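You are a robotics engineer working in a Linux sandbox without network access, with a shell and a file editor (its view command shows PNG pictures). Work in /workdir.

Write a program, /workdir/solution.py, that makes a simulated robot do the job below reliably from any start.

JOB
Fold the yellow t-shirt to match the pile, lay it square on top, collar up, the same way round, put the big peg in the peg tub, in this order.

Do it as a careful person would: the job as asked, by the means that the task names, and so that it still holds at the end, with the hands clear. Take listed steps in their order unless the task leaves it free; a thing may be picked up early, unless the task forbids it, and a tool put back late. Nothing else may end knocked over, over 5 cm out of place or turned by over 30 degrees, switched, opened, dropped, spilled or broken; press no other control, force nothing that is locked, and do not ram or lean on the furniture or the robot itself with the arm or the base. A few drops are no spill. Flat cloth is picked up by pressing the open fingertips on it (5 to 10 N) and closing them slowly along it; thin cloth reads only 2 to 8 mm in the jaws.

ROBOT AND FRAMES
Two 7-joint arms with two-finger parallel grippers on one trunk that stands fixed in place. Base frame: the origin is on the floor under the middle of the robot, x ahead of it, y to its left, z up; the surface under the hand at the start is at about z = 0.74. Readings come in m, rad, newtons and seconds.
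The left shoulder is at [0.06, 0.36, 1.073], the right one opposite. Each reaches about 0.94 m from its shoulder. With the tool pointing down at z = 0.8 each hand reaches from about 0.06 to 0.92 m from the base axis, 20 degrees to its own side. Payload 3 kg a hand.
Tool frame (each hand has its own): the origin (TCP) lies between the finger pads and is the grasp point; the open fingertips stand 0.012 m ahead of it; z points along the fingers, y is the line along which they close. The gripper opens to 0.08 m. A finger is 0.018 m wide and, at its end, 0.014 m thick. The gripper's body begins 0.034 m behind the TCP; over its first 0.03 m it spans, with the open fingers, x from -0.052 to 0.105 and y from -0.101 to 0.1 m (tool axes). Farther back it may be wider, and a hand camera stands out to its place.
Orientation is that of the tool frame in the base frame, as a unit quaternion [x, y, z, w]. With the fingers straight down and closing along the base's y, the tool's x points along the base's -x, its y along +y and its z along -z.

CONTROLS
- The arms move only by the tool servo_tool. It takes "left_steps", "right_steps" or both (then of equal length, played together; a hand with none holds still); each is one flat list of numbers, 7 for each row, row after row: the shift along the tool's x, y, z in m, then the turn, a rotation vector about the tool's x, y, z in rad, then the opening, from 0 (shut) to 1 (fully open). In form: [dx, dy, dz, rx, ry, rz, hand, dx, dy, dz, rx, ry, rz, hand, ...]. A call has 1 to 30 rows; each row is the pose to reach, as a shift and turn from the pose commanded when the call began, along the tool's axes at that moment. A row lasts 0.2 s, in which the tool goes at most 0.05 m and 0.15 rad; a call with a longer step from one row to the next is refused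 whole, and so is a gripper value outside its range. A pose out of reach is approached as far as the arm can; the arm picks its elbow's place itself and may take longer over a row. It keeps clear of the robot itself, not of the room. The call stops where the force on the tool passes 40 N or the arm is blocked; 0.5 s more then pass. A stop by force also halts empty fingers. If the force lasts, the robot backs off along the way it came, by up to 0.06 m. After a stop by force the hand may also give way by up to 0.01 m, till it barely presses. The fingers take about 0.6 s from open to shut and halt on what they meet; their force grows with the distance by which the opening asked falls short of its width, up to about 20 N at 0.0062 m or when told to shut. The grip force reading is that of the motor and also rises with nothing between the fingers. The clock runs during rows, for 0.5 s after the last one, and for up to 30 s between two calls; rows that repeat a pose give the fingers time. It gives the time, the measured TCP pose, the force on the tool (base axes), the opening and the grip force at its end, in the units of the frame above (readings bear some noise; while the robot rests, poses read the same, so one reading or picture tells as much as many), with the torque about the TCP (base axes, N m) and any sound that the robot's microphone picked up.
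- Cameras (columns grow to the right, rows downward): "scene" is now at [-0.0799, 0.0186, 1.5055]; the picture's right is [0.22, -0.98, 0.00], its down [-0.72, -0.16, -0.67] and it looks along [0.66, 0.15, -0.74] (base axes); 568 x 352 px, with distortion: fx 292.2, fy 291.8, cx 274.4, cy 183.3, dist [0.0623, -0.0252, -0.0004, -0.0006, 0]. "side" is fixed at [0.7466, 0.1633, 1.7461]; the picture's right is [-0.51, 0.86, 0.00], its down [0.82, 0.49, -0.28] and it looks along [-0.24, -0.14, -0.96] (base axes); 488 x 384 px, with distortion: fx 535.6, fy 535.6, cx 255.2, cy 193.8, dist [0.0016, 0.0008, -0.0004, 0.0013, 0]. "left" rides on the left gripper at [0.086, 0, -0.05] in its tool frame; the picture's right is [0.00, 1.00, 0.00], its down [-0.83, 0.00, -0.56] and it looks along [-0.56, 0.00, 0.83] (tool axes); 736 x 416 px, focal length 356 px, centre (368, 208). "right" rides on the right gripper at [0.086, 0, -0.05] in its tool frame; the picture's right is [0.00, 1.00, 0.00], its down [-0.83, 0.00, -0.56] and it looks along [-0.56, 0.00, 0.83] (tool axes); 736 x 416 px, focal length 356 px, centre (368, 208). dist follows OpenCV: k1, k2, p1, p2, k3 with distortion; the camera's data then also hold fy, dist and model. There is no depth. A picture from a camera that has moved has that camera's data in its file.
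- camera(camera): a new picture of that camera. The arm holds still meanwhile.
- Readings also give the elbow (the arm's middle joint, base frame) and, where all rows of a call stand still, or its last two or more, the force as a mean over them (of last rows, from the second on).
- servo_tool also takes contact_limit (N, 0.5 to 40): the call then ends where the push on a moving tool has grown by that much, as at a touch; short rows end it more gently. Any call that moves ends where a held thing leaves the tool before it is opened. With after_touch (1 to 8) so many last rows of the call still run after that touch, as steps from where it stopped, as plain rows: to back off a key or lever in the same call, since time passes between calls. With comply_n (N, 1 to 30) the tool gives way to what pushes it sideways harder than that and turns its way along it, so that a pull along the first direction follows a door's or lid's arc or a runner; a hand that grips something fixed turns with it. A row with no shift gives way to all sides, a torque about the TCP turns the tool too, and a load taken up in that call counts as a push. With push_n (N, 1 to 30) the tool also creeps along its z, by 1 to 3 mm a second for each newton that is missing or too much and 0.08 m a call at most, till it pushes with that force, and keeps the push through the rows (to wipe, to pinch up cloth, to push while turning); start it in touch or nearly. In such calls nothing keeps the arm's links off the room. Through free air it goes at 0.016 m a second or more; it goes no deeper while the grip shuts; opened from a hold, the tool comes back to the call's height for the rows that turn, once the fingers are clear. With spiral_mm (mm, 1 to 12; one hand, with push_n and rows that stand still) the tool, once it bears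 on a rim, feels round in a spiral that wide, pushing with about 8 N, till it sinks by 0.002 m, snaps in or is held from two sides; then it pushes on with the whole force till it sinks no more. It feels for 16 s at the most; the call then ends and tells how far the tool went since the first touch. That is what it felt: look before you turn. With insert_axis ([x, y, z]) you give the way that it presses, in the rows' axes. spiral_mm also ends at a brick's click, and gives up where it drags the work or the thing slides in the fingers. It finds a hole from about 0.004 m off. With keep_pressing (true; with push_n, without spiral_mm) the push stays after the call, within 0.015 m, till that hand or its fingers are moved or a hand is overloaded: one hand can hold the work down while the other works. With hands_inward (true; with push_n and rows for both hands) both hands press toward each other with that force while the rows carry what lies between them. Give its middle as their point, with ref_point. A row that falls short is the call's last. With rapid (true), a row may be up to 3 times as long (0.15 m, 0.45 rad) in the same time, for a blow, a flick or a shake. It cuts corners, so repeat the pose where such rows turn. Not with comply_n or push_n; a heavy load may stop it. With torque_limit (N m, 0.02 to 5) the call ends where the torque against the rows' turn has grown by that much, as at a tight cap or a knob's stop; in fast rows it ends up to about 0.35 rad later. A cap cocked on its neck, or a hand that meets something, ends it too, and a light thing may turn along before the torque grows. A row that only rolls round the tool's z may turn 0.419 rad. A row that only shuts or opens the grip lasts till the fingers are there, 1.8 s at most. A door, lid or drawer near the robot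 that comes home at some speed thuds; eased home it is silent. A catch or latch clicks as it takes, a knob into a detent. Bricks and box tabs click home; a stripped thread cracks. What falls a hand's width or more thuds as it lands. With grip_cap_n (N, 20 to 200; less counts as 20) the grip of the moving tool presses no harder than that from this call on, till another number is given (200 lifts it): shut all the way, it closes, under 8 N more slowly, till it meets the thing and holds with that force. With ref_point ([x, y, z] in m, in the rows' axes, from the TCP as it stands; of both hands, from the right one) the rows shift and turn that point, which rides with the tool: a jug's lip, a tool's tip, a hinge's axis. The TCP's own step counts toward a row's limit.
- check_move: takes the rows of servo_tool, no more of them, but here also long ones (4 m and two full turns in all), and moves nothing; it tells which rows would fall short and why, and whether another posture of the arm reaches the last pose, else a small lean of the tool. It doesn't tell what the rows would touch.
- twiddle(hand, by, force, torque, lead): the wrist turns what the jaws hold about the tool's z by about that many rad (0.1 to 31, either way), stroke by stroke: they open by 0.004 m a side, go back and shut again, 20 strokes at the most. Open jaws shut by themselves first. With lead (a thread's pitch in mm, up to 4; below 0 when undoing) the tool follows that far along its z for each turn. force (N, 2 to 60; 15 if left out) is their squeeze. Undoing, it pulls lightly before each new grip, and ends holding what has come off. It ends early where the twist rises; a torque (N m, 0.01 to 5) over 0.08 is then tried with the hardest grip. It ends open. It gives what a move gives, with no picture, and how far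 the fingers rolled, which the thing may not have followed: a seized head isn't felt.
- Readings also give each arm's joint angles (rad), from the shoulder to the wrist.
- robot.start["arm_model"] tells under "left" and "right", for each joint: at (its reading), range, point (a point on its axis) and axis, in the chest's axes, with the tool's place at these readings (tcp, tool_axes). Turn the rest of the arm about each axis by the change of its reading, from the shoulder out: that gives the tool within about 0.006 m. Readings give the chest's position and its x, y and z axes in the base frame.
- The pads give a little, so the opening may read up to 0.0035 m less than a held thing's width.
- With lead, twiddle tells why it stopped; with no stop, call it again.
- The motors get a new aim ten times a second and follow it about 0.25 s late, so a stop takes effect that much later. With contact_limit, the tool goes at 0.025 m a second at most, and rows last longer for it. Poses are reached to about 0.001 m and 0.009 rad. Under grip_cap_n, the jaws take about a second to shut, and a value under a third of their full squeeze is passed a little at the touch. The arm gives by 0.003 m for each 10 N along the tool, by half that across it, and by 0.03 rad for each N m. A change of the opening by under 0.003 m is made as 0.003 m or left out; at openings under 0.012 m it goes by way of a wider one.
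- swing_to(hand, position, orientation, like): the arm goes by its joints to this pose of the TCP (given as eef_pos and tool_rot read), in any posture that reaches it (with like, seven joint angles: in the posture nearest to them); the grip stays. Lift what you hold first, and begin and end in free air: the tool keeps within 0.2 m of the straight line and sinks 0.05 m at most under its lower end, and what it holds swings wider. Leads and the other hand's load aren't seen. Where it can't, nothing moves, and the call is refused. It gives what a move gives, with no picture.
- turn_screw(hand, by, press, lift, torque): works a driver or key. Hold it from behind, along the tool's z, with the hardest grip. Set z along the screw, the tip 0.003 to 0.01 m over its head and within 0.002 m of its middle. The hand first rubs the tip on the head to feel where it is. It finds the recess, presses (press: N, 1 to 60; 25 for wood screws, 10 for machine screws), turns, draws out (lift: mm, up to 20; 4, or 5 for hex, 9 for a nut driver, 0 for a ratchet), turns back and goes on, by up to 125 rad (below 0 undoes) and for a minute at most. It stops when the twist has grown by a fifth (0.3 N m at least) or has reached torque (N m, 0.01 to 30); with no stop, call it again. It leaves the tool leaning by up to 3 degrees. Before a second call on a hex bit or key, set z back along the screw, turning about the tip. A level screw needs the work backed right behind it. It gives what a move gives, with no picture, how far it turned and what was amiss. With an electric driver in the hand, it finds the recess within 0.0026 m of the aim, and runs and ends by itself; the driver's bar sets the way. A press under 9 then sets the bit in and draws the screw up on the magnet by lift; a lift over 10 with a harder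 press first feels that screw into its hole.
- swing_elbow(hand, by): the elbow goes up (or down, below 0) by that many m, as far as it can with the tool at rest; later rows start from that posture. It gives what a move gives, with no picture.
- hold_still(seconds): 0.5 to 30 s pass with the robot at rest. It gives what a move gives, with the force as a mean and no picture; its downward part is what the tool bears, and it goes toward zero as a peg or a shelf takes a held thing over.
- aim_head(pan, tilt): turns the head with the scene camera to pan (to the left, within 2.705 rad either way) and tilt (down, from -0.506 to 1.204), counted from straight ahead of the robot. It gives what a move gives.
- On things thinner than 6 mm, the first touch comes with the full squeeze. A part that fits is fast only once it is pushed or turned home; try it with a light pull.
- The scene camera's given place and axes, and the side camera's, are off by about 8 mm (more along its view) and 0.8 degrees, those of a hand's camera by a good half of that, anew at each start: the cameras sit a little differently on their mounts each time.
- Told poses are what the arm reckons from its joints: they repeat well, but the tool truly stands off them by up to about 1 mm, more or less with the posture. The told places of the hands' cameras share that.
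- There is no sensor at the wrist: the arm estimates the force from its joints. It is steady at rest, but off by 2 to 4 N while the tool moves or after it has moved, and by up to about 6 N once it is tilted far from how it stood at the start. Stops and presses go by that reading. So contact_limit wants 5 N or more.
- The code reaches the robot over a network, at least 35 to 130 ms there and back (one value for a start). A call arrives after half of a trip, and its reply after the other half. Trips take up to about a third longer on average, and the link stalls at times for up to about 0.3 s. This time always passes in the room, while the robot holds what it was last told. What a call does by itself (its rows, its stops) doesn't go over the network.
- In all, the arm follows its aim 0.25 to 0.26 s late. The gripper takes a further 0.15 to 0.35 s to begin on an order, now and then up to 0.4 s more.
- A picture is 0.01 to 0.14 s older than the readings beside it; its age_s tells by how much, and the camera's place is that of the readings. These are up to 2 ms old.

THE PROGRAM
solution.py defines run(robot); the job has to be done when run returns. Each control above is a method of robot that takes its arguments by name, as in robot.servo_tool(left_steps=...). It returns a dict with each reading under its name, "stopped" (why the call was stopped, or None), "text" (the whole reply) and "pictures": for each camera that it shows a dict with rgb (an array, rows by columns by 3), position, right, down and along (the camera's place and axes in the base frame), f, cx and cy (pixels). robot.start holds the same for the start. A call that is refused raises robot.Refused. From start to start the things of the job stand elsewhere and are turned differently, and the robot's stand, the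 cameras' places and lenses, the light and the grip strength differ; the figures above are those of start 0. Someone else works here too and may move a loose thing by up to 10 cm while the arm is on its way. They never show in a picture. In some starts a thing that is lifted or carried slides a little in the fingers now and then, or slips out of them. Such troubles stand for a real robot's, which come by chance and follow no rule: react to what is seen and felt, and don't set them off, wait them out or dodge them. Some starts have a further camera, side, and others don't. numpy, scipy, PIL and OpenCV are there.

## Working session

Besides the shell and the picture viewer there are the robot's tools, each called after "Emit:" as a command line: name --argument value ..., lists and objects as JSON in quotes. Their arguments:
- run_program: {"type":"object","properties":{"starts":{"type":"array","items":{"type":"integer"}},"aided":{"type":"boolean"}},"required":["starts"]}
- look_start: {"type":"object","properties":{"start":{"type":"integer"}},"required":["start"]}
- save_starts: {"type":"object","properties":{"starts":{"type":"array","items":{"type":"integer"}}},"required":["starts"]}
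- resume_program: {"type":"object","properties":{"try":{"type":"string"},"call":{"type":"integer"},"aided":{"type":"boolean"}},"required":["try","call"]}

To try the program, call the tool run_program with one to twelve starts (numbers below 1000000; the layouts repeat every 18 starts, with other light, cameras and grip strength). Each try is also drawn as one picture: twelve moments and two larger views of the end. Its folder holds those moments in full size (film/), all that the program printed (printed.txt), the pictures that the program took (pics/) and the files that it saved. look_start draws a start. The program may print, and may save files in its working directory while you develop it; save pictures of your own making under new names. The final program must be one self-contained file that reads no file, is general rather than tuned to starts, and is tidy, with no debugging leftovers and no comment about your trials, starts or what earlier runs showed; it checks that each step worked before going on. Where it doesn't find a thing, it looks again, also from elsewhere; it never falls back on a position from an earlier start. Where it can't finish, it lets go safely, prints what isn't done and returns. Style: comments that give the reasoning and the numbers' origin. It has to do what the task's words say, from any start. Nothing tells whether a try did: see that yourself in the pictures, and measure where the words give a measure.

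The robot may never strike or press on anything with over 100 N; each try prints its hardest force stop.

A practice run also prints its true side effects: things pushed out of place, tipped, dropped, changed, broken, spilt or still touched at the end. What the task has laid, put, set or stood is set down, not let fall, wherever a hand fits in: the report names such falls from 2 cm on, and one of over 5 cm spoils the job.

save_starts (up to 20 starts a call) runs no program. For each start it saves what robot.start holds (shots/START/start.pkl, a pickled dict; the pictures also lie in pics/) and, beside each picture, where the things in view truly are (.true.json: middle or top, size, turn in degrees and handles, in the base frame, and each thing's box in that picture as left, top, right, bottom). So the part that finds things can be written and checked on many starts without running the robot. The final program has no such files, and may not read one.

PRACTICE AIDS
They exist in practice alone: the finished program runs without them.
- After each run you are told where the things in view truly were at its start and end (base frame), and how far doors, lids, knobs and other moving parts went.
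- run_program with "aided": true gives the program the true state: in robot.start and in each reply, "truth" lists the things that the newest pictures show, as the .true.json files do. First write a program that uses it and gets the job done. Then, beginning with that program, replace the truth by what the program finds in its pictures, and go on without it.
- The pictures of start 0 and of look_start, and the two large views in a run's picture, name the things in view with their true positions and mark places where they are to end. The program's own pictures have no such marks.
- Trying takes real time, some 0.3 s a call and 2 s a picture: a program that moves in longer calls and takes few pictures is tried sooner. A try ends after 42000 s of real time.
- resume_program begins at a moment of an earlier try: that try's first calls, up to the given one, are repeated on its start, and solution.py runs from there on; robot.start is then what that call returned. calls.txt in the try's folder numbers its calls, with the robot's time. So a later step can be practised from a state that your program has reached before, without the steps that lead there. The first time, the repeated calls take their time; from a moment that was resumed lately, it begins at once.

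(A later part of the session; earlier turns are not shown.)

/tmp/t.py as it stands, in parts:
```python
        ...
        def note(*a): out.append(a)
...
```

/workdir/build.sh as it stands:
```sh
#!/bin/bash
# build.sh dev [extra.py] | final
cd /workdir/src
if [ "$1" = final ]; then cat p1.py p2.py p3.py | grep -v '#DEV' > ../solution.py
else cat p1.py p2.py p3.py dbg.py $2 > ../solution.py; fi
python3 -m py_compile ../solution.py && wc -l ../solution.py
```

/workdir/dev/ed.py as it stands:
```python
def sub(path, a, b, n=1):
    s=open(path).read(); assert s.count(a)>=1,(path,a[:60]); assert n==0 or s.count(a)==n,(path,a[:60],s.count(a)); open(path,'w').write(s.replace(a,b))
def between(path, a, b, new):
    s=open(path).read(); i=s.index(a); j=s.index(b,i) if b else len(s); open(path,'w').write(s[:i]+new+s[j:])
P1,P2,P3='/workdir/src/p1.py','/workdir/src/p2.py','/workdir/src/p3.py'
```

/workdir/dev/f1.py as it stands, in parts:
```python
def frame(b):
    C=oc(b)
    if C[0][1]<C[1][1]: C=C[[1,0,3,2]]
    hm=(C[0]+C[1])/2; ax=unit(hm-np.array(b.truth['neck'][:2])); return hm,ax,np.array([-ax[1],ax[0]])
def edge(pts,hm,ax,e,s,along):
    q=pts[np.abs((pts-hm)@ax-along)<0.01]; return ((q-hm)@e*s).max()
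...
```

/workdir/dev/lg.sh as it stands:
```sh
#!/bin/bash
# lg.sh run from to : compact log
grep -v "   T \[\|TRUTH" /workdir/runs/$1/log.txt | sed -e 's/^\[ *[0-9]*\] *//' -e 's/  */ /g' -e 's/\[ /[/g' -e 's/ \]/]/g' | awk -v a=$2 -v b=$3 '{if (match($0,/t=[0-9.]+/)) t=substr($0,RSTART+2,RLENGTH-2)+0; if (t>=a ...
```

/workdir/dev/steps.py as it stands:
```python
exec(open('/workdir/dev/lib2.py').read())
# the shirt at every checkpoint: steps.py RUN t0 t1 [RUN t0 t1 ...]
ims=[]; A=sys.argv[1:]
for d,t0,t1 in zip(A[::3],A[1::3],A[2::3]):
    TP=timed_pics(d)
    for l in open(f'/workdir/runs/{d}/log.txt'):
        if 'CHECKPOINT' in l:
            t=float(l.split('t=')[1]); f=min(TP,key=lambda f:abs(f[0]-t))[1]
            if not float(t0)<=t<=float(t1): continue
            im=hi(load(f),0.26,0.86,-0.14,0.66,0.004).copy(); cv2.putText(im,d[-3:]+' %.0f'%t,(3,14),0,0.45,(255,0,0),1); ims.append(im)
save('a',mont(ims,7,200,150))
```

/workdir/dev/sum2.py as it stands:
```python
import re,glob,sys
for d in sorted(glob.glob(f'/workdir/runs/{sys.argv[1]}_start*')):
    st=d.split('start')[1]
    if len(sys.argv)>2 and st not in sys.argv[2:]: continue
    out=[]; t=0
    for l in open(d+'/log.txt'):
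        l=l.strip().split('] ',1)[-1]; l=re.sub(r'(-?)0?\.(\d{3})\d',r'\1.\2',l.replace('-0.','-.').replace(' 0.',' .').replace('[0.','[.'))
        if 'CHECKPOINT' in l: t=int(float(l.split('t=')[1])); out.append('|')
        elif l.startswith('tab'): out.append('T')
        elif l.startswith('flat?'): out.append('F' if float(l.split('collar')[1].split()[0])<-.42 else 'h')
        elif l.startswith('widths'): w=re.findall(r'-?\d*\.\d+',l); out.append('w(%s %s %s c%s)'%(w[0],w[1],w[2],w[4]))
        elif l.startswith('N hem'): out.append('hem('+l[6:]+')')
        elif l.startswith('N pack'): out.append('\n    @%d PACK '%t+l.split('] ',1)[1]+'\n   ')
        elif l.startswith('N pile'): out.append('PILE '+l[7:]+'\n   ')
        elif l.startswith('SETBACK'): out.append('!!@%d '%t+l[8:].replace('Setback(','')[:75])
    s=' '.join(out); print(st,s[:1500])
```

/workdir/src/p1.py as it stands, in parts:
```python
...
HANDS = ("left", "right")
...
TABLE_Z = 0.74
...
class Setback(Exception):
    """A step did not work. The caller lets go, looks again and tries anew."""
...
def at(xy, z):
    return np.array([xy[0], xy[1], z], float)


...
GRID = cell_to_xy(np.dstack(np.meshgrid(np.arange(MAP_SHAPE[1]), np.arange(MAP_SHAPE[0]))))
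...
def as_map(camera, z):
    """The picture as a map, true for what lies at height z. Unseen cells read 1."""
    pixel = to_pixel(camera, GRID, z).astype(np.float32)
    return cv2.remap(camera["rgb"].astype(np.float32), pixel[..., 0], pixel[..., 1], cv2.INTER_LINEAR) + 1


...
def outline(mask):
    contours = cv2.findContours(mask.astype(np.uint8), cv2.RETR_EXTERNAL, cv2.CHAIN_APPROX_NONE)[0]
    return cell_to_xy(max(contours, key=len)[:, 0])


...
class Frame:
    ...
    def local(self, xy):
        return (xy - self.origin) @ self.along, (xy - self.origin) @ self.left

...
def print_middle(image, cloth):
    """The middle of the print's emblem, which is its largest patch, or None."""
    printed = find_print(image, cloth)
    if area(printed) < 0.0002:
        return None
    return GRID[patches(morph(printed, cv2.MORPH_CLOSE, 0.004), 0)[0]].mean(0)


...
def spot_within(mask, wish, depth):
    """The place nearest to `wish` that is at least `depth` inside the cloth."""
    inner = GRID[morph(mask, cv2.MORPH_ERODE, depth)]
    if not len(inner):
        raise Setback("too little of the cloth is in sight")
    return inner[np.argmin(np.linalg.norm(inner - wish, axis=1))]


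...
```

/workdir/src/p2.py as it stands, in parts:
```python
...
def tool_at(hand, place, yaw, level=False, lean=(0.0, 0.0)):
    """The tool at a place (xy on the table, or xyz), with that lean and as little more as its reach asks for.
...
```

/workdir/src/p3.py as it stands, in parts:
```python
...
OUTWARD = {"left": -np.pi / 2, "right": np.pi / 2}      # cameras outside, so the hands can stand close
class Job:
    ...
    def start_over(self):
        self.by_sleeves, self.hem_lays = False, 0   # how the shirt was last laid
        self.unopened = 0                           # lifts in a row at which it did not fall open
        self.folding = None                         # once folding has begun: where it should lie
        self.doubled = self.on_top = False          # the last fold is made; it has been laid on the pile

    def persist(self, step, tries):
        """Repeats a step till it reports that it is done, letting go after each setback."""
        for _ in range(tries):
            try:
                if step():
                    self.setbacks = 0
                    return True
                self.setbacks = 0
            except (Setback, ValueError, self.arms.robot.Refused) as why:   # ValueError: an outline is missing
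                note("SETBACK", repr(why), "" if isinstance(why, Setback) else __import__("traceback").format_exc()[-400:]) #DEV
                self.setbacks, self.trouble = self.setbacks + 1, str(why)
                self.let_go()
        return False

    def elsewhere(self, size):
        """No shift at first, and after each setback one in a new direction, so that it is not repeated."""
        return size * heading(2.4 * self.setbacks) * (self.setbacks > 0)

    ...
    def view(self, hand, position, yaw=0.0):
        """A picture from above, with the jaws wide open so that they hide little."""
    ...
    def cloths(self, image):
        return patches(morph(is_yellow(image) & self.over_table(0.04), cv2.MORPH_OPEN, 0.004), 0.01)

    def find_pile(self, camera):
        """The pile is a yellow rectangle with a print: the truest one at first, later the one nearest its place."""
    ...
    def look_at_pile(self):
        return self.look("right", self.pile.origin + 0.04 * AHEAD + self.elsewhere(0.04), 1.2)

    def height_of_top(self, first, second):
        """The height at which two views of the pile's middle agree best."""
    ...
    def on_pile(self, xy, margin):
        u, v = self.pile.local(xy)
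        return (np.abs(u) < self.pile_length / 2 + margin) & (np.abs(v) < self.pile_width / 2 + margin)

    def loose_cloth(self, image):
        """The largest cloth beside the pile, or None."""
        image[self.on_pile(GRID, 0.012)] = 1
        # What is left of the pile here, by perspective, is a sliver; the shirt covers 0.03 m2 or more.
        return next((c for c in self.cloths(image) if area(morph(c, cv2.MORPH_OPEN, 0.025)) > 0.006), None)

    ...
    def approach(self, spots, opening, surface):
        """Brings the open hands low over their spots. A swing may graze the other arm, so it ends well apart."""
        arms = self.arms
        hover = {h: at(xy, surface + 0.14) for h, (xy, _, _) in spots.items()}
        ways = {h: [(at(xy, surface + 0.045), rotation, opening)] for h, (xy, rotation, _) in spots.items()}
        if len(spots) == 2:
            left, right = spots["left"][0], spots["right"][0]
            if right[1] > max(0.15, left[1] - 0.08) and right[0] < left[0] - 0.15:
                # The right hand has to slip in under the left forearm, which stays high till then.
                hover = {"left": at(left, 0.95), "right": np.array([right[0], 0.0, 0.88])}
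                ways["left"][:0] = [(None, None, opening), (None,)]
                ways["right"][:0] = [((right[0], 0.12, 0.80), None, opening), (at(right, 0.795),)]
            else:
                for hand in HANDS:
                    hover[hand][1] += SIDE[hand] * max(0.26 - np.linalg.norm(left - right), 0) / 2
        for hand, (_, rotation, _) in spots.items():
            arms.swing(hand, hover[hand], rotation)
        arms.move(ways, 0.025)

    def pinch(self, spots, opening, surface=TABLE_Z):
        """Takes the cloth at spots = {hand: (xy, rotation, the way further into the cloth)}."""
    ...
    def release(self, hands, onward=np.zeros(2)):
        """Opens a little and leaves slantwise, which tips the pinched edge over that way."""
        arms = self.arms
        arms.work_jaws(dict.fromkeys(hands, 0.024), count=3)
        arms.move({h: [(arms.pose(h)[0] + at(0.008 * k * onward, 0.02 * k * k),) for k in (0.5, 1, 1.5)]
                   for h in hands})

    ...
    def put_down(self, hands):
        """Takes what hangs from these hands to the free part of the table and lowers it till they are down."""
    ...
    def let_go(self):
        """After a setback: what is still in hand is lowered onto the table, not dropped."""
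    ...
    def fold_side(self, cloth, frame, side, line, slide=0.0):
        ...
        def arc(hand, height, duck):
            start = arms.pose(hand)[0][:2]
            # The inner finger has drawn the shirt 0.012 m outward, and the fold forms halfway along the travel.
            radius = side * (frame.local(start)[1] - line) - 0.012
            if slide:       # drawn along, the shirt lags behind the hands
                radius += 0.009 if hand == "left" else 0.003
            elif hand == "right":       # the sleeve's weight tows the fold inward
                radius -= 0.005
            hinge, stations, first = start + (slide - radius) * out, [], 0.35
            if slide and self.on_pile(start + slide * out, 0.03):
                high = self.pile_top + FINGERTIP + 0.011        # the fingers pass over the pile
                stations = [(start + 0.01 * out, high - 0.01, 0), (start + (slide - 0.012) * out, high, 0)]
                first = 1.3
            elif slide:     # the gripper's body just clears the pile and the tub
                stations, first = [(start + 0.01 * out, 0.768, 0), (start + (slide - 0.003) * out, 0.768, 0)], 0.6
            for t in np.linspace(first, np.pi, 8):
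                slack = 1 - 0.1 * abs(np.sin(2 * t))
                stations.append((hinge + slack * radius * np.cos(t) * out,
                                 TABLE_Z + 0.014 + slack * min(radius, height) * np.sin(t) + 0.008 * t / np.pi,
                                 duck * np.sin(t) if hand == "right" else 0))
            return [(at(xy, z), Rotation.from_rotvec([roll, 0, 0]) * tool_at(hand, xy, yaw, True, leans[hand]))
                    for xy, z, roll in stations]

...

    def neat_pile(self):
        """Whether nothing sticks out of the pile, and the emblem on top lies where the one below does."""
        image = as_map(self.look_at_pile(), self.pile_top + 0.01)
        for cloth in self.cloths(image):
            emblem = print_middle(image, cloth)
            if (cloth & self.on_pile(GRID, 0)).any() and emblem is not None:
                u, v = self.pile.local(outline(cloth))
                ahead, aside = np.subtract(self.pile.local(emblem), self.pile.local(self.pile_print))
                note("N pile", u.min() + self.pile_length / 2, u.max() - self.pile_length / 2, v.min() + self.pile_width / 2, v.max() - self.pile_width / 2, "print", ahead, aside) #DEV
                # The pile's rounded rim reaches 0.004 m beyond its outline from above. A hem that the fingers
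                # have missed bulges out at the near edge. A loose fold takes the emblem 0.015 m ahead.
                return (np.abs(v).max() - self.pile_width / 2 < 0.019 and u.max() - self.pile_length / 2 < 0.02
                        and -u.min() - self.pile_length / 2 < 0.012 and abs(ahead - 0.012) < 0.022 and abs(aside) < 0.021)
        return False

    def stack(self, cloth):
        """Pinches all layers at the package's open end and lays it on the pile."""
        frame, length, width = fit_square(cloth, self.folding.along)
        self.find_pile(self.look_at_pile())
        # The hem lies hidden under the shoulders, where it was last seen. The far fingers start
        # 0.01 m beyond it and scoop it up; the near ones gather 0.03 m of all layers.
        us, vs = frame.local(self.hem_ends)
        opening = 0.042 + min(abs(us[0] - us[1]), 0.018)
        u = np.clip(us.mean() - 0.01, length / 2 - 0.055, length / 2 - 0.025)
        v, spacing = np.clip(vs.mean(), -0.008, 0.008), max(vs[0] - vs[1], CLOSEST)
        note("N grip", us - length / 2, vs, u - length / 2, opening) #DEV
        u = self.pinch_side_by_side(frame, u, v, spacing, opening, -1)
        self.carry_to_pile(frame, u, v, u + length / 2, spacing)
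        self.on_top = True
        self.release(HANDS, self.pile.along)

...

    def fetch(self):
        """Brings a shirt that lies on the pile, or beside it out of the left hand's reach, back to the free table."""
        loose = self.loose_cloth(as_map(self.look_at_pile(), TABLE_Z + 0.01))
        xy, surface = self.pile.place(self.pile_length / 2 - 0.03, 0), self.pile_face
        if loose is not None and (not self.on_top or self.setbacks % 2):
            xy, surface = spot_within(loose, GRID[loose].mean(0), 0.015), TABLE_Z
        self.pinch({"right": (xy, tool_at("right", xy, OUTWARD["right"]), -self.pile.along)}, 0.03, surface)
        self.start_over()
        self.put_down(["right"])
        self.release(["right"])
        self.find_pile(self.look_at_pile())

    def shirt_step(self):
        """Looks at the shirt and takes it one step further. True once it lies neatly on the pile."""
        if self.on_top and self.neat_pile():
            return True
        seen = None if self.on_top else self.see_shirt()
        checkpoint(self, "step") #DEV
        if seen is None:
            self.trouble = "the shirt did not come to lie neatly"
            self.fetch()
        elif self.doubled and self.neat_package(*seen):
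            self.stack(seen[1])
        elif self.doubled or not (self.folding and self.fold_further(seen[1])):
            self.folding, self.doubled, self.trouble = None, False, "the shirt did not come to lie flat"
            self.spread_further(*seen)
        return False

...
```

View /workdir/pics/a.jpg

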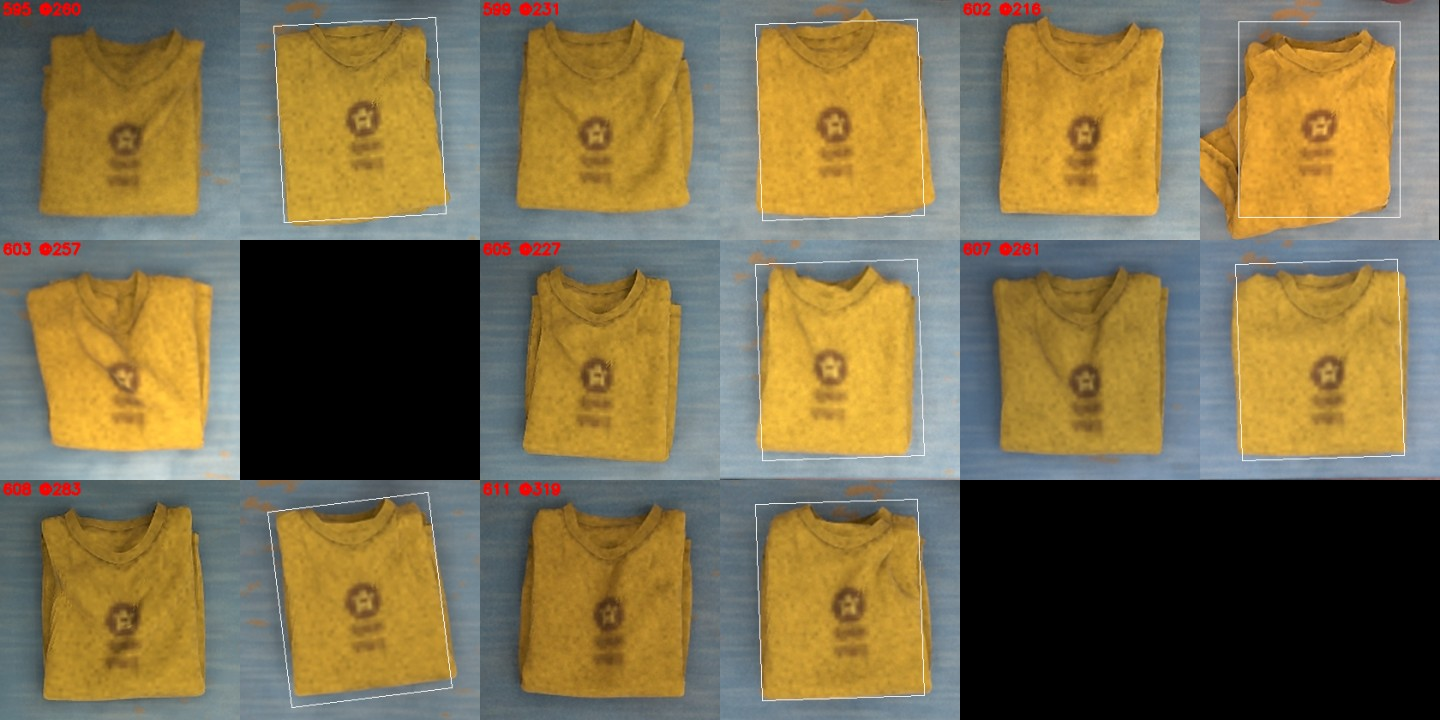

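```bash
cd /workdir; bash dev/lg.sh 037_start602 216 290 230; echo; bash dev/lg.sh 037_start603 213 256 200
```

```text
swing t=216.5 l [0.63 0.103 1.151] F[1 1 -2] o80.0 g0 q[0.3 0.6 0.1 0.1]| r [0.42 -0.45 1.05] F[1 0 0] o79.6 g0 q[-0.2 -0.5 -0. -0.]| 
CHECKPOINT step t=216.5
N pack [0.6369 0.1073] -1.4688 0.2199 0.1816 0.9432 print [-0.0192 -0.0034] collar [-0.1093 0.0090 0.0015]
swing t=220.1 l [0.419 0.45 1.05] F[0 1 0] o80.0 g0 q[-0.2 -0.5 -0. -0.]| r [0.42 -0.45 1.05] F[0 0 0] o79.6 g0 q[-0.2 -0.5 -0. -0.]| 
swing t=222.1 l [0.419 0.45 1.05] F[0 2 0] o80.0 g0 q[-0.2 -0.5 -0. -0.]| r [0.462 -0.368 1.2] F[0 1 0] o79.6 g0 q[-0. -0.2 0. -0.]| 
pile [0.4210 -0.3690] -0.0000 0.2180 0.1820 0.7750 print [-0.0234 0.0042]
N grip [-0.0226 -0.0231] [0.0653 -0.0688] -0.0328 0.0425
swing t=225.1 l [0.716 0.233 0.88] F[0 1 1] o80.0 g0 q[0.1 0.6 0. 0.3]| r [0.462 -0.368 1.2] F[0 1 0] o79.6 g0 q[-0. -0.2 0. -0.]| 
swing t=228.2 l [0.716 0.233 0.88] F[0 0 1] o80.0 g0 q[0.1 0.6 0. 0.3]| r [0.712 -0.028 0.881] F[0 0 -1] o79.6 g0 q[0.5 0.8 0. -0.]| 
move t=231.8 l [0.716 0.172 0.786] F[2 1 0] o41.7 g0 q[-0.1 0.8 0.4 -0.2]| r [0.713 0.036 0.785] F[0 -1 0] o41.3 g0 q[0.5 1.1 0. -0.]| 
move t=233.4 l [0.716 0.173 0.762] F[0 1 5] o42.1 g1 q[-0.1 0.9 0.4 -0.2]| r [0.712 0.034 0.762] F[0 1 3] o41.7 g1 q[0.5 1.1 0. -0.]| 
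move t=235.8 l [0.717 0.172 0.76] F[0 2 15] o8.2 g17 q[-0.1 0.9 0.4 -0.2]| r [0.715 0.035 0.76] F[1 1 12] o10.9 g12 q[0.5 1.1 0. -0.]| 
move t=237.2 l [0.717 0.172 0.763] F[2 0 2] o7.0 g19 q[-0.1 0.9 0.4 -0.2]| r [0.715 0.035 0.764] F[0 1 1] o6.6 g16 q[0.5 1.1 0. -0.]| 
move t=239.8 l [0.647 0.174 1.02] F[1 1 -2] o7.0 g18 q[-0.3 0.3 0.6 0.]| r [0.645 0.036 1.02] F[0 0 -2] o6.2 g16 q[0.4 0.5 0.2 0.1]| 
move t=245.8 l [0.305 -0.301 1.025] F[2 1 -2] o6.6 g24 q[0.5 0.8 0.9 0.]| r [0.306 -0.44 1.019] F[0 2 0] o5.9 g16 q[-0.1 -0.5 -0.2 -0.1]| 
move t=249.6 l [0.494 -0.301 0.805] F[0 -1 0] o6.2 g23 q[0.7 1.1 0.5 -0.4]| r [0.496 -0.438 0.807] F[0 0 0] o5.5 g16 q[0.1 0.3 -0.2 0.6]| 
move t=255.7 l [0.494 -0.301 0.805] F[1 -1 0] o24.2 g0 q[0.7 1.1 0.5 -0.4]| r [0.496 -0.438 0.807] F[0 -1 0] o23.8 g0 q[0.1 0.3 -0.2 0.6]| 
move t=256.9 l [0.505 -0.301 0.85] F[0 2 -1] o24.2 g0 q[0.7 1.1 0.5 -0.4]| r [0.508 -0.438 0.852] F[0 -1 -1] o23.8 g0 q[0.1 0.2 -0.3 0.5]| 
move t=258.4 l [0.505 -0.301 0.901] F[1 0 -1] o79.6 g0 q[0.6 1. 0.5 -0.3]| r [0.507 -0.438 0.9] F[0 -1 -2] o79.6 g0 q[0.1 0. -0.3 0.4]| 
swing t=261.6 l [0.42 0.45 1.05] F[1 1 -1] o79.6 g0 q[-0.2 -0.5 -0. -0.]| r [0.507 -0.438 0.9] F[0 0 -1] o79.6 g0 q[0.1 0. -0.3 0.4]| 
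swing t=265.1 l [0.42 0.45 1.05] F[0 1 -1] o79.6 g0 q[-0.2 -0.5 -0. -0.]| r [0.461 -0.369 1.2] F[0 0 -1] o79.6 g0 q[-0. -0.2 -0. -0.]| 
N pile -0.0260 -0.0020 0.0020 0.0740 print 0.0189 -0.0038
CHECKPOINT step t=265.1
swing t=266.1 l [0.42 0.45 1.05] F[0 1 -1] o79.6 g0 q[-0.2 -0.5 -0. -0.]| r [0.461 -0.369 1.201] F[0 0 -1] o79.6 g0 q[-0. -0.2 -0. -0.]| 
swing t=269.1 l [0.42 0.45 1.05] F[0 2 0] o79.6 g0 q[-0.2 -0.5 -0. -0.]| r [0.5 -0.368 0.915] F[0 0 0] o79.6 g0 q[0.1 -0. -0.1 -0.]| 
move t=270.4 l [0.42 0.45 1.05] F[0 1 0] o79.6 g0 q[-0.2 -0.5 -0. -0.]| r [0.5 -0.369 0.82] F[1 0 0] o44.9 g0 q[-0. 0.2 -0. 0.]| 
move t=272.0 l [0.42 0.45 1.05] F[0 1 1] o79.6 g0 q[-0.2 -0.5 -0. -0.]| r [0.501 -0.37 0.799] F[-1 -1 9] o31.2 g1 q[-0. 0.3 0. 0.]| 
move t=273.8 l [0.42 0.45 1.05] F[0 1 0] o79.6 g0 q[-0.2 -0.5 -0. -0.]| r [0.504 -0.37 0.799] F[0 -1 7] o3.5 g5 q[-0. 0.3 -0. -0.]| stopped in row 5 (right hand): the force on the tool passed its limit at 52 N (the reading
SETBACK Setback('a move was stopped: stopped in row 5 (right hand): the force on the tool passed its limit at 52 N (the readings are from after the stop); the commanded pose is now the measured one') 
move t=274.5 l [0.42 0.45 1.05] F[0 1 0] o79.6 g0 q[-0.2 -0.5 -0. -0.]| r [0.504 -0.37 0.799] F[-1 0 6] o2.7 g17 q[-0. 0.3 -0. -0.]| 
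move t=281.8 l [0.42 0.45 1.05] F[2 1 0] o79.6 g0 q[-0.2 -0.5 -0. -0.]| r [0.502 0.19 0.859] F[-1 0 0] o2.7 g16 q[0.6 0.8 0.4 -0.3]| 
move t=286.7 l [0.42 0.45 1.05] F[2 1 0] o79.6 g0 q[-0.2 -0.5 -0. -0.]| r [0.501 0.19 0.768] F[0 0 0] o2.7 g16 q[0.6 0.9 0.3 -0.4]| 
move t=288.7 l [0.42 0.45 1.05] F[2 1 0] o79.6 g0 q[-0.2 -0.5 -0. -0.]| r [0.502 0.19 0.769] F[0 1 0] o34.7 g0 q[0.6 0.9 0.3 -0.4]| 
move t=289.9 l [0.42 0.45 1.05] F[2 2 0] o79.6 g0 q[-0.2 -0.5 -0. -0.]| r [0.502 0.189 0.901] F[-1 0 0] o34.7 g0 q[0.6 0.7 0.4 -0.3]| 

move t=213.7 l [0.764 0.154 0.95] F[0 -1 0] o24.4 g0 q[0.3 0.7 0. -0.]| r [0.419 -0.059 0.88] F[1 -1 0] o24.1 g0 q[0.5 0.1 0.2 -0.]| 
move t=215.1 l [0.764 0.153 0.95] F[-1 -1 0] o24.4 g0 q[0.3 0.7 0. -0.]| r [0.419 -0.06 0.9] F[0 0 0] o80.1 g0 q[0.5 0.1 0.2 -0.]| 
swing t=217.2 l [0.764 0.153 0.95] F[0 0 -1] o24.4 g0 q[0.3 0.7 0. -0.]| r [0.42 -0.45 1.051] F[1 0 -1] o80.1 g0 q[-0.2 -0.5 -0. -0.]| 
swing t=219.3 l [0.54 0.22 1.27] F[-1 -2 -1] o24.4 g0 q[0.2 0.2 0. 0.1]| r [0.42 -0.45 1.05] F[0 0 0] o80.1 g0 q[-0.2 -0.5 -0. -0.]| 
move t=221.4 l [0.541 0.22 1.27] F[-1 0 0] o79.8 g0 q[0.2 0.2 0. 0.1]| r [0.42 -0.45 1.05] F[0 -1 0] o80.1 g0 q[-0.2 -0.5 -0. -0.]| 
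CHECKPOINT step t=221.4
widths [0.1887 0.1854 0.1837] collar -0.4377 -0.0070 0.0026 yaw -2.4435
swing t=225.2 l [0.384 0.25 0.879] F[0 -2 0] o79.8 g0 q[0.3 -0.2 -0. 0.5]| r [0.42 -0.45 1.05] F[0 -1 0] o80.1 g0 q[-0.2 -0.5 -0. -0.]| 
swing t=227.7 l [0.384 0.25 0.879] F[1 -1 0] o79.8 g0 q[0.3 -0.2 -0. 0.5]| r [0.379 -0.01 0.879] F[0 -1 1] o80.1 g0 q[0.8 0.1 0. -0.]| 
move t=230.0 l [0.384 0.193 0.785] F[-1 0 -1] o49.8 g0 q[0.1 0.3 0.5 0.9]| r [0.381 0.048 0.786] F[1 0 0] o49.8 g0 q[0.9 0.5 0. -0.]| 
move t=231.6 l [0.385 0.194 0.76] F[-1 0 1] o31.9 g0 q[-0. 0.4 0.5 0.8]| r [0.379 0.047 0.761] F[0 0 1] o31.9 g0 q[0.9 0.5 0. -0.]| 
move t=233.6 l [0.387 0.194 0.757] F[2 1 9] o3.4 g4 q[-0. 0.4 0.6 0.8]| r [0.381 0.048 0.756] F[2 1 8] o2.5 g38 q[0.9 0.5 0. -0.]| 
move t=236.8 l [0.386 0.194 0.757] F[0 -1 10] o13.2 g1 q[-0. 0.4 0.6 0.8]| r [0.381 0.048 0.756] F[0 0 9] o2.5 g20 q[0.9 0.5 0. -0.]| 
move t=239.0 l [0.386 0.194 0.757] F[2 1 11] o2.2 g20 q[-0. 0.4 0.6 0.8]| r [0.381 0.048 0.756] F[0 0 10] o2.5 g20 q[0.9 0.5 0. -0.]| 
move t=239.9 l [0.386 0.194 0.764] F[-1 1 -1] o2.2 g20 q[-0. 0.4 0.5 0.8]| r [0.38 0.048 0.764] F[0 1 0] o2.5 g19 q[0.9 0.5 0. -0.]| 
move t=244.1 l [0.585 0.189 0.908] F[-1 0 0] o2.2 g20 q[-0.1 0.2 0.4 0.2]| r [0.58 0.038 0.907] F[1 0 1] o2.5 g19 q[0.4 0.5 0.2 0.1]| 
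N hem 0.0046 -0.0057 [0.0058 0.0065]
move t=246.8 l [0.716 0.177 0.77] F[0 -1 1] o2.2 g20 q[0. 0.8 0.3 0.]| r [0.708 0.026 0.769] F[1 0 2] o2.5 g19 q[0.5 1. 0.1 -0.]| 
move t=248.7 l [0.716 0.177 0.77] F[-1 -1 0] o24.1 g0 q[0. 0.8 0.3 0.]| r [0.708 0.026 0.77] F[1 0 1] o23.5 g0 q[0.5 1. 0.1 -0.]| 
move t=250.1 l [0.728 0.177 0.815] F[-1 -1 0] o24.1 g0 q[0. 0.8 0.3 0.]| r [0.72 0.025 0.815] F[0 0 0] o23.5 g0 q[0.5 1. 0.1 -0.]| 
move t=251.5 l [0.728 0.176 0.9] F[0 0 0] o79.8 g0 q[-0. 0.6 0.3 0.]| r [0.72 0.025 0.899] F[0 0 0] o80.1 g0 q[0.5 0.9 0.1 -0.]| 
swing t=254.6 l [0.728 0.176 0.9] F[-1 0 0] o79.8 g0 q[-0. 0.6 0.3 0.]| r [0.42 -0.449 1.05] F[0 0 1] o80.1 g0 q[-0.2 -0.5 -0. -0.]| 
```

```bash
cd /workdir; python3 - <<'E'
import glob,re,numpy as np
nums=lambda s: np.array([float(x) for x in re.findall(r'-?\d*\.\d+|-?\d+',s)])
n=0
for f in sorted(glob.glob('/workdir/runs/0[23]*_start*/log.txt')):
    L=open(f).read().split('\n'); d=f.split('/')[-2]; n+=1
    P=[nums(l.split('] pile')[1])[:2] for l in L if '] pile [' in l]
    if P and np.ptp(P,axis=0).max()>0.015: print(d,'pile',np.round(P,3).tolist())
    last=None;tub=None
    for l in L:
        if '] peg [' in l: v=nums(l.split('] peg')[1]); last=v[:2]; 
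        if '] peg [' in l and tub is not None and np.linalg.norm(v[3:5]-tub)>.012: print(d,'tub moved',tub,v[3:5])
        if '] peg [' in l: tub=v[3:5]
        if 'peg close' in l and last is not None:
            v=nums(l.split('peg close')[1])[:2]
            if np.linalg.norm(v-last)>.012: print(d,'peg moved',last,v)
            last=v
        if 'tub close [' in l and tub is not None:
            v=nums(l.split('tub close')[1])[:2]
            if np.linalg.norm(v-tub)>.012: print(d,'tub moved',tub,v)
        if 'left the tool' in l and 'SETBACK' in l: print(d,l[:130])
print(n)
E
grep -l -i "moved by\|someone\|slid" runs/03[4-7]*/*.txt | head; ls runs/037_start602
```

```text
023_start540 [1833] SETBACK a move was stopped: stopped in row 14 (right hand): the held thing left the tool; the commanded pose is now the mea
029_start563 pile [[0.517, -0.199], [0.518, -0.198], [0.639, 0.095]]
029_start563 [ 851] SETBACK a move was stopped: stopped in row 2 (right hand): the held thing left the tool; the commanded pose is now the meas
029_start575 pile [[0.515, -0.158], [0.516, -0.157], [0.651, 0.115]]
034_start589 [4491] SETBACK Setback('a move was stopped: stopped in row 23 (left hand): the held thing left the tool; the commanded pose is now
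82
calls.txt
film
film.png
log.txt
pics
printed.txt
solution.py
state.pkl
```

```bash
cd /workdir; cat > /tmp/e7.py <<'E'
exec(open('/workdir/dev/ed.py').read())
between(P3,'    def neat_pile','    def stack','''    def pile_covered(self, camera):
        """Whether the pile has grown, judged from this picture of it and a second one. A folded shirt adds 0.02 m."""
        second = self.view("right", at(self.pile.origin + (0.04, -0.14), 1.2))
        note("N top", self.height_of_top(camera, second) - self.pile_face) #DEV
        return self.height_of_top(camera, second) > self.pile_face + 0.007

    def neat_pile(self):
        """Whether the shirt is on the pile with nothing sticking out, and its emblem over the one below."""
        camera = self.look_at_pile()
        image = as_map(camera, self.pile_top + 0.01)
        for cloth in self.cloths(image):
            emblem = print_middle(image, cloth)
            if (cloth & self.on_pile(GRID, 0)).any() and emblem is not None:
                u, v = self.pile.local(outline(cloth))
                near, far = -u.min() - self.pile_length / 2, u.max() - self.pile_length / 2
                right, left = -v.min() - self.pile_width / 2, v.max() - self.pile_width / 2
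                ahead, aside = np.subtract(self.pile.local(emblem), self.pile.local(self.pile_print))
                note("N pile", near, far, right, left, "print", ahead, aside) #DEV
                # The pile's rounded rim reaches 0.004 m beyond its outline from above. A hem that the fingers
                # have missed bulges out at the near edge. A loose fold takes the emblem 0.015 m ahead.
                return (near < 0.008 and far < 0.02 and max(left, right) < 0.018 and left + right < 0.026
                        and abs(ahead - 0.015) < 0.022 and abs(aside) < 0.02 and self.pile_covered(camera))
        return False

''')
between(P3,'    def fetch','    def shirt_step','''    def fetch(self):
        """Brings a shirt that lies on the pile, or beside it out of the left hand's reach, back to the free table."""
        camera = self.look_at_pile()
        loose = self.loose_cloth(as_map(camera, TABLE_Z + 0.01))
        if (loose is None or self.setbacks % 2 == 0) and self.pile_covered(camera):
            xy, surface = self.pile.origin, self.pile_top       # in the middle, clear of the hard collar below
        elif loose is not None:
            xy, surface = spot_within(loose, GRID[loose].mean(0), 0.015), TABLE_Z
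        else:
            self.start_over()
            raise Setback("the shirt is not in sight")
        self.pinch({"right": (xy, tool_at("right", xy, OUTWARD["right"]), -self.pile.along)}, 0.03, surface)
        self.put_down(["right"])
        self.release(["right"])
        self.find_pile(self.look_at_pile())

''')
sub(P3,'''        arms = self.arms
        for hand in set(HANDS) - set(hands):
''','''        arms = self.arms
        self.start_over()
        for hand in set(HANDS) - set(hands):
''')
sub(P3,'''        # The hem lies hidden under the shoulders, where it was last seen. The far fingers start
        # 0.01 m beyond it and scoop it up; the near ones gather 0.03 m of all layers.
        us, vs = frame.local(self.hem_ends)
        opening = 0.042 + min(abs(us[0] - us[1]), 0.018)
        u = np.clip(us.mean() - 0.01, length / 2 - 0.055, length / 2 - 0.025)
''','''        # The hem lies hidden under the shoulders, where it was last seen. The far fingers start
        # 0.006 m beyond it and scoop 0.018 m of it into the grip.
        us, vs = frame.local(self.hem_ends)
        opening = 0.048 + min(abs(us[0] - us[1]), 0.016)
        u = np.clip(us.mean() - 0.018, length / 2 - 0.06, length / 2 - 0.03)
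''')
between(P3,'    def persist','    def elsewhere','''    def persist(self, step, tries):
        """Repeats a step till it reports that it is done, letting go after each setback."""
        self.setbacks = 0
        for _ in range(tries):
            try:
                done, self.setbacks = step(), 0
            except (Setback, ValueError, self.arms.robot.Refused) as why:   # ValueError: an outline is missing
                note("SETBACK", repr(why), "" if isinstance(why, Setback) else __import__("traceback").format_exc()[-400:]) #DEV
                done, self.setbacks, self.trouble = False, self.setbacks + 1, str(why)
                self.let_go()
            if done or self.setbacks > 10:
                return done
        return False

''')
sub(P3,'''                radius += 0.009 if hand == "left" else 0.003''','''                radius += 0.007 if hand == "left" else 0.001''')
E
python3 /tmp/e7.py; cat > src/x_rej.py <<'E'

_neat=Job.neat_pile
def _once(self):
    r=_neat(self); note('NEAT',r)
    if not getattr(self,'rejected',0): self.rejected=1; return False
    return r
Job.neat_pile=_once
_step=Job.shirt_step
def _capped(self):
    if self.arms.now['time_s']>900 and not (self.doubled or self.on_top): note('SETBACK cap'); return True
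    return _step(self)
Job.shirt_step=_capped
E
./build.sh dev x_rej.py
```

```text
1394 ../solution.py
```

Emit:
run_program --starts '[612,616,618,620,622,624]' --aided true

```text
start 612: the program ran to its end; ended at 955 s after 439 calls; force stops 1, the hardest at 40 N; side effects: none; picture: runs/038_start612/film.png
truly, at the start (base frame, m): yellow t-shirt middle [0.519, 0.344, 0.762], its own corners (two of the hem, then the upper outer ends) [[0.47, 0.318, 0.743], [0.523, 0.35, 0.742], [0.555, 0.284, 0.741], [0.47, 0.457, 0.742]], the middle of its top edge [0.563, 0.381, 0.742], 22% lying open; big peg middle [0.694, -0.053, 0.748], turned -11.0 degrees; peg tub top [0.65, -0.256, 0.744], turned 26.0 degrees; folded yellow t-shirt middle [0.411, -0.269, 0.771], turned -92.0 degrees; peg tub middle [0.65, -0.256, 0.765], turned 26.0 degrees; folded yellow t-shirt middle [0.409, -0.28, 0.75], turned -95.0 degrees
truly, at the end (base frame, m): yellow t-shirt middle [0.466, 0.183, 0.75], its own corners (two of the hem, then the upper outer ends) [[0.497, 0.043, 0.754], [0.426, -0.043, 0.752], [0.666, 0.156, 0.745], [0.452, 0.387, 0.745]], the middle of its top edge [0.52, 0.334, 0.746], 53% lying open; big peg middle [0.65, -0.257, 0.752], turned -4.0 degrees; peg tub top [0.65, -0.256, 0.744], turned 26.0 degrees

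start 616: the program ran to its end; ended at 944 s after 446 calls; force stops 0; side effects: none; picture: runs/038_start616/film.png
truly, at the start (base frame, m): yellow t-shirt middle [0.474, 0.211, 0.762], its own corners (two of the hem, then the upper outer ends) [[0.423, 0.189, 0.743], [0.479, 0.216, 0.742], [0.505, 0.147, 0.741], [0.435, 0.327, 0.742]], the middle of its top edge [0.522, 0.244, 0.742], 22% lying open; big peg middle [0.657, -0.204, 0.748], turned 100.0 degrees; peg tub top [0.68, -0.42, 0.744], turned -90.0 degrees; folded yellow t-shirt middle [0.46, -0.277, 0.771], turned -85.0 degrees; folded yellow t-shirt middle [0.462, -0.282, 0.75], turned -87.0 degrees; peg tub middle [0.68, -0.42, 0.765], turned -90.0 degrees
truly, at the end (base frame, m): yellow t-shirt middle [0.49, 0.196, 0.752], its own corners (two of the hem, then the upper outer ends) [[0.446, 0.09, 0.742], [0.42, -0.02, 0.759], [0.689, 0.089, 0.743], [0.39, 0.392, 0.767]], the middle of its top edge [0.571, 0.323, 0.742], 55% lying open; big peg middle [0.682, -0.422, 0.752], turned 110.0 degrees; peg tub top [0.68, -0.42, 0.744], turned -90.0 degrees

start 618: the program ran to its end; ended at 949 s after 441 calls; force stops 0; side effects: none; picture: runs/038_start618/film.png
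truly, at the start (base frame, m): yellow t-shirt middle [0.501, 0.388, 0.762], its own corners (two of the hem, then the upper outer ends) [[0.452, 0.36, 0.743], [0.504, 0.394, 0.742], [0.539, 0.329, 0.741], [0.447, 0.499, 0.742]], the middle of its top edge [0.543, 0.427, 0.742], 22% lying open; big peg middle [0.761, 0.064, 0.748], turned -83.0 degrees; peg tub top [0.68, -0.27, 0.744], turned -90.0 degrees; folded yellow t-shirt middle [0.46, -0.225, 0.771], turned -85.0 degrees; peg tub middle [0.68, -0.27, 0.765], turned -90.0 degrees; folded yellow t-shirt middle [0.462, -0.23, 0.75], turned -88.0 degrees
truly, at the end (base frame, m): yellow t-shirt middle [0.494, 0.215, 0.748], its own corners (two of the hem, then the upper outer ends) [[0.39, -0.026, 0.749], [0.466, 0.139, 0.742], [0.396, 0.388, 0.758], [0.686, 0.1, 0.745]], the middle of its top edge [0.608, 0.342, 0.744], 60% lying open; big peg middle [0.684, -0.271, 0.752], turned 172.0 degrees; peg tub top [0.68, -0.27, 0.744], turned -90.0 degrees

start 620: the program ran to its end; ended at 978 s after 448 calls; force stops 2, the hardest at 75 N; side effects: none; picture: runs/038_start620/film.png
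truly, at the start (base frame, m): yellow t-shirt middle [0.487, 0.113, 0.762], its own corners (two of the hem, then the upper outer ends) [[0.432, 0.105, 0.743], [0.492, 0.117, 0.742], [0.5, 0.044, 0.741], [0.478, 0.235, 0.742]], the middle of its top edge [0.541, 0.133, 0.742], 22% lying open; big peg middle [0.595, -0.121, 0.748], turned 50.0 degrees; peg tub top [0.63, -0.47, 0.744], turned -90.0 degrees; folded yellow t-shirt middle [0.424, -0.367, 0.771], turned -90.0 degrees; folded yellow t-shirt middle [0.423, -0.376, 0.75], turned -93.0 degrees; peg tub middle [0.63, -0.47, 0.765], turned -90.0 degrees
truly, at the end (base frame, m): yellow t-shirt middle [0.565, 0.111, 0.748], its own corners (two of the hem, then the upper outer ends) [[0.793, 0.179, 0.767], [0.776, 0.06, 0.771], [0.425, 0.081, 0.756], [0.453, 0.119, 0.762]], the middle of its top edge [0.369, 0.119, 0.742], 52% lying open; big peg middle [0.63, -0.468, 0.752], turned 154.0 degrees; peg tub top [0.63, -0.47, 0.744], turned -90.0 degrees

start 622: the program ran to its end; ended at 955 s after 445 calls; force stops 0; side effects: none; picture: runs/038_start622/film.png
truly, at the start (base frame, m): yellow t-shirt middle [0.501, 0.436, 0.762], its own corners (two of the hem, then the upper outer ends) [[0.452, 0.409, 0.743], [0.504, 0.442, 0.742], [0.538, 0.377, 0.741], [0.448, 0.547, 0.742]], the middle of its top edge [0.544, 0.474, 0.742], 22% lying open; big peg middle [0.619, -0.097, 0.748], turned -74.0 degrees; peg tub top [0.63, -0.22, 0.744], turned -90.0 degrees; folded yellow t-shirt middle [0.415, -0.152, 0.771], turned -91.0 degrees; folded yellow t-shirt middle [0.413, -0.161, 0.75], turned -93.0 degrees; peg tub middle [0.63, -0.22, 0.765], turned -90.0 degrees
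truly, at the end (base frame, m): yellow t-shirt middle [0.487, 0.409, 0.759], its own corners (two of the hem, then the upper outer ends) [[0.503, 0.366, 0.76], [0.469, 0.277, 0.741], [0.452, 0.262, 0.745], [0.528, 0.445, 0.751]], the middle of its top edge [0.555, 0.372, 0.742], 32% lying open; big peg middle [0.632, -0.219, 0.752], turned -1.0 degrees; peg tub top [0.63, -0.22, 0.744], turned -90.0 degrees

start 624: the program ran to its end; ended at 938 s after 427 calls; force stops 0; side effects: none; picture: runs/038_start624/film.png
truly, at the start (base frame, m): yellow t-shirt middle [0.428, 0.203, 0.762], its own corners (two of the hem, then the upper outer ends) [[0.377, 0.181, 0.743], [0.433, 0.208, 0.742], [0.459, 0.139, 0.741], [0.389, 0.319, 0.742]], the middle of its top edge [0.476, 0.236, 0.742], 22% lying open; big peg middle [0.618, -0.071, 0.748], turned 5.0 degrees; peg tub top [0.58, -0.37, 0.744], turned -90.0 degrees; folded yellow t-shirt middle [0.37, -0.244, 0.771], turned -87.0 degrees; folded yellow t-shirt middle [0.37, -0.251, 0.75], turned -90.0 degrees; peg tub middle [0.58, -0.37, 0.765], turned -90.0 degrees
truly, at the end (base frame, m): yellow t-shirt middle [0.491, 0.174, 0.749], its own corners (two of the hem, then the upper outer ends) [[0.605, 0.137, 0.752], [0.385, -0.055, 0.768], [0.664, 0.057, 0.741], [0.391, 0.423, 0.744]], the middle of its top edge [0.565, 0.277, 0.743], 54% lying open; big peg middle [0.578, -0.369, 0.752], turned 128.0 degrees; peg tub top [0.58, -0.37, 0.744], turned -90.0 degrees
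```

```bash
cd /workdir; python3 dev/sum2.py 038 | cut -c1-520; grep -h "N top\|NEAT" runs/038*/log.txt | cut -c8- | paste -s; python3 dev/t2.py 038; python3 dev/steps.py 038_start612 250 999 038_start616 250 999 038_start618 250 999
```

```text
612 T | T | h | F | w(.252 .247 .268 c-.015) | w(.192 .185 .185 c-.011) hem(.003 -.001 [.003 .011]) | 
    @238 PACK -.000 .210 .202 .916 print [-.010 -.006] collar [-.103 -.001 .002]
    T | | | F | w(.260 .256 .258 c.003) | w(.191 .196 .204 c.005) hem(.000 .003 [.001 .012]) | 
    @472 PACK -2.321 .196 .203 .943 print [-.007 -.003] collar [-.102 .001 .003]
    | | T | | h | F | T | | !!@771 'a move was stopped: stopped in row 3 (left hand): the force on the tool pa | T | | T !!@874 cap
616 T | T | h T | | h | F T | h | F | w(.252 .252 .215 c.005) | w(.199 .206 .214 c.005) T | | T | | T | | T | | T | | T | | h | F | F T !!@871 cap
618 T | T | h | F | w(.254 .263 .273 c.011) | w(.195 .187 .178 c.011) hem(-.003 .005 [.017 .008]) | 
    @259 PACK -4.316 .220 .191 .921 print [-.018 .011] collar [-.109 -.019 .002]
    PILE -.003 .015 .009 .004 print .027 .008
    | | T | | T | h | F T | | T | h | F | w(.247 .253 .261 c.011) | w(.196 .203 .203 c.013) hem(-.004 .019 [-.001 .008]) | 
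    @794 PACK 2.516 .218 .199 .920 print [-.005 .003] collar [-.110 -.003 .002]
    | | T !!@864 cap
620 T | T | | T | | !!@204 'a move was stopped: stopped in row 3 (left hand): the force on the tool pa | !!@221 'a move was stopped: stopped in row 3 (left hand): the force on the tool pa | T | | h | F | T | h | F | w(.246 .247 .262 c-.007) | w(.181 .179 .181 c-.001) hem(.001 .001 [.010 .007]) | 
    @572 PACK .616 .222 .181 .946 print [-.017 -.003] collar [-.111 .007 .001]
    PILE -.004 -.002 -.000 .006 print .022 -.003
    | | T | | T | | h | F | w(.243 .249 .263 c.007) !!@903 cap
622 T | T | h | F | w(.258 .262 .283 c.001) | w(.203 .197 .197 c.003) hem(-.000 -.005 [.007 .005]) | 
    @246 PACK -3.301 .218 .203 .928 print [-.016 .000] collar [-.112 .001 .002]
    PILE -.003 .008 .008 .014 print .023 .003
    | | T | | T | | T | | T | h | F | w(.268 .263 .285 c.005) | w(.199 .203 .206 c.003) hem(-.000 .007 [.004 .015]) | 
    @805 PACK -7.352 .221 .206 .919 print [-.022 .003] collar [-.110 -.011 .001]
    PILE -.004 .016 .018 .010 print .017 -.003
    | | !!@890 cap
624 T | T | h | F | w(.257 .260 .270 c.005) | w(.199 .193 .188 c.007) hem(.003 .006 [.012 .007]) | 
    @222 PACK 1.762 .219 .199 .936 print [-.021 .003] collar [-.112 -.007 .002]
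    PILE -.003 .016 .010 .011 print .029 .002
    | | T | | T | | h | F T | | T | | T | | T | | T !!@856 cap
N top 0.0350	NEAT True	N top 0.0360	N top 0.0360	NEAT True	N top 0.0350	N top 0.0320	NEAT True	N top 0.0320	NEAT False	N top 0.0280	N top 0.0310	NEAT True	N top 0.0280
038 618 7  | hem+0.011 side+0.016 F15 o20.9>8.7 air 1.01      | hem+0.005 side+0.013 F15 o24.1>9.0 air 1.02     
038 620 7  | hem+0.016 side+0.016 F13 o17.8>9.2 air 0.99      | hem+0.006 side+0.024 F16 o16.8>6.7 air 0.99     
038 622 7  | hem+0.011 side+0.015 F16 o16.1>7.6 air 1.00      | hem+0.012 side+0.021 F11 o12.0>7.0 air 1.01     
038 622 7  | hem+0.000 side+0.014 F17 o29.8>5.7 air 1.02      | hem+0.018 side+0.035 F12 o28.6>8.9 air 1.02     
038 624 7  | hem+0.024 side+0.028 F19 o17.0>11.2 air 1.00      | hem+0.013 side+0.023 F 9 o10.3>8.0 air 1.01     
```

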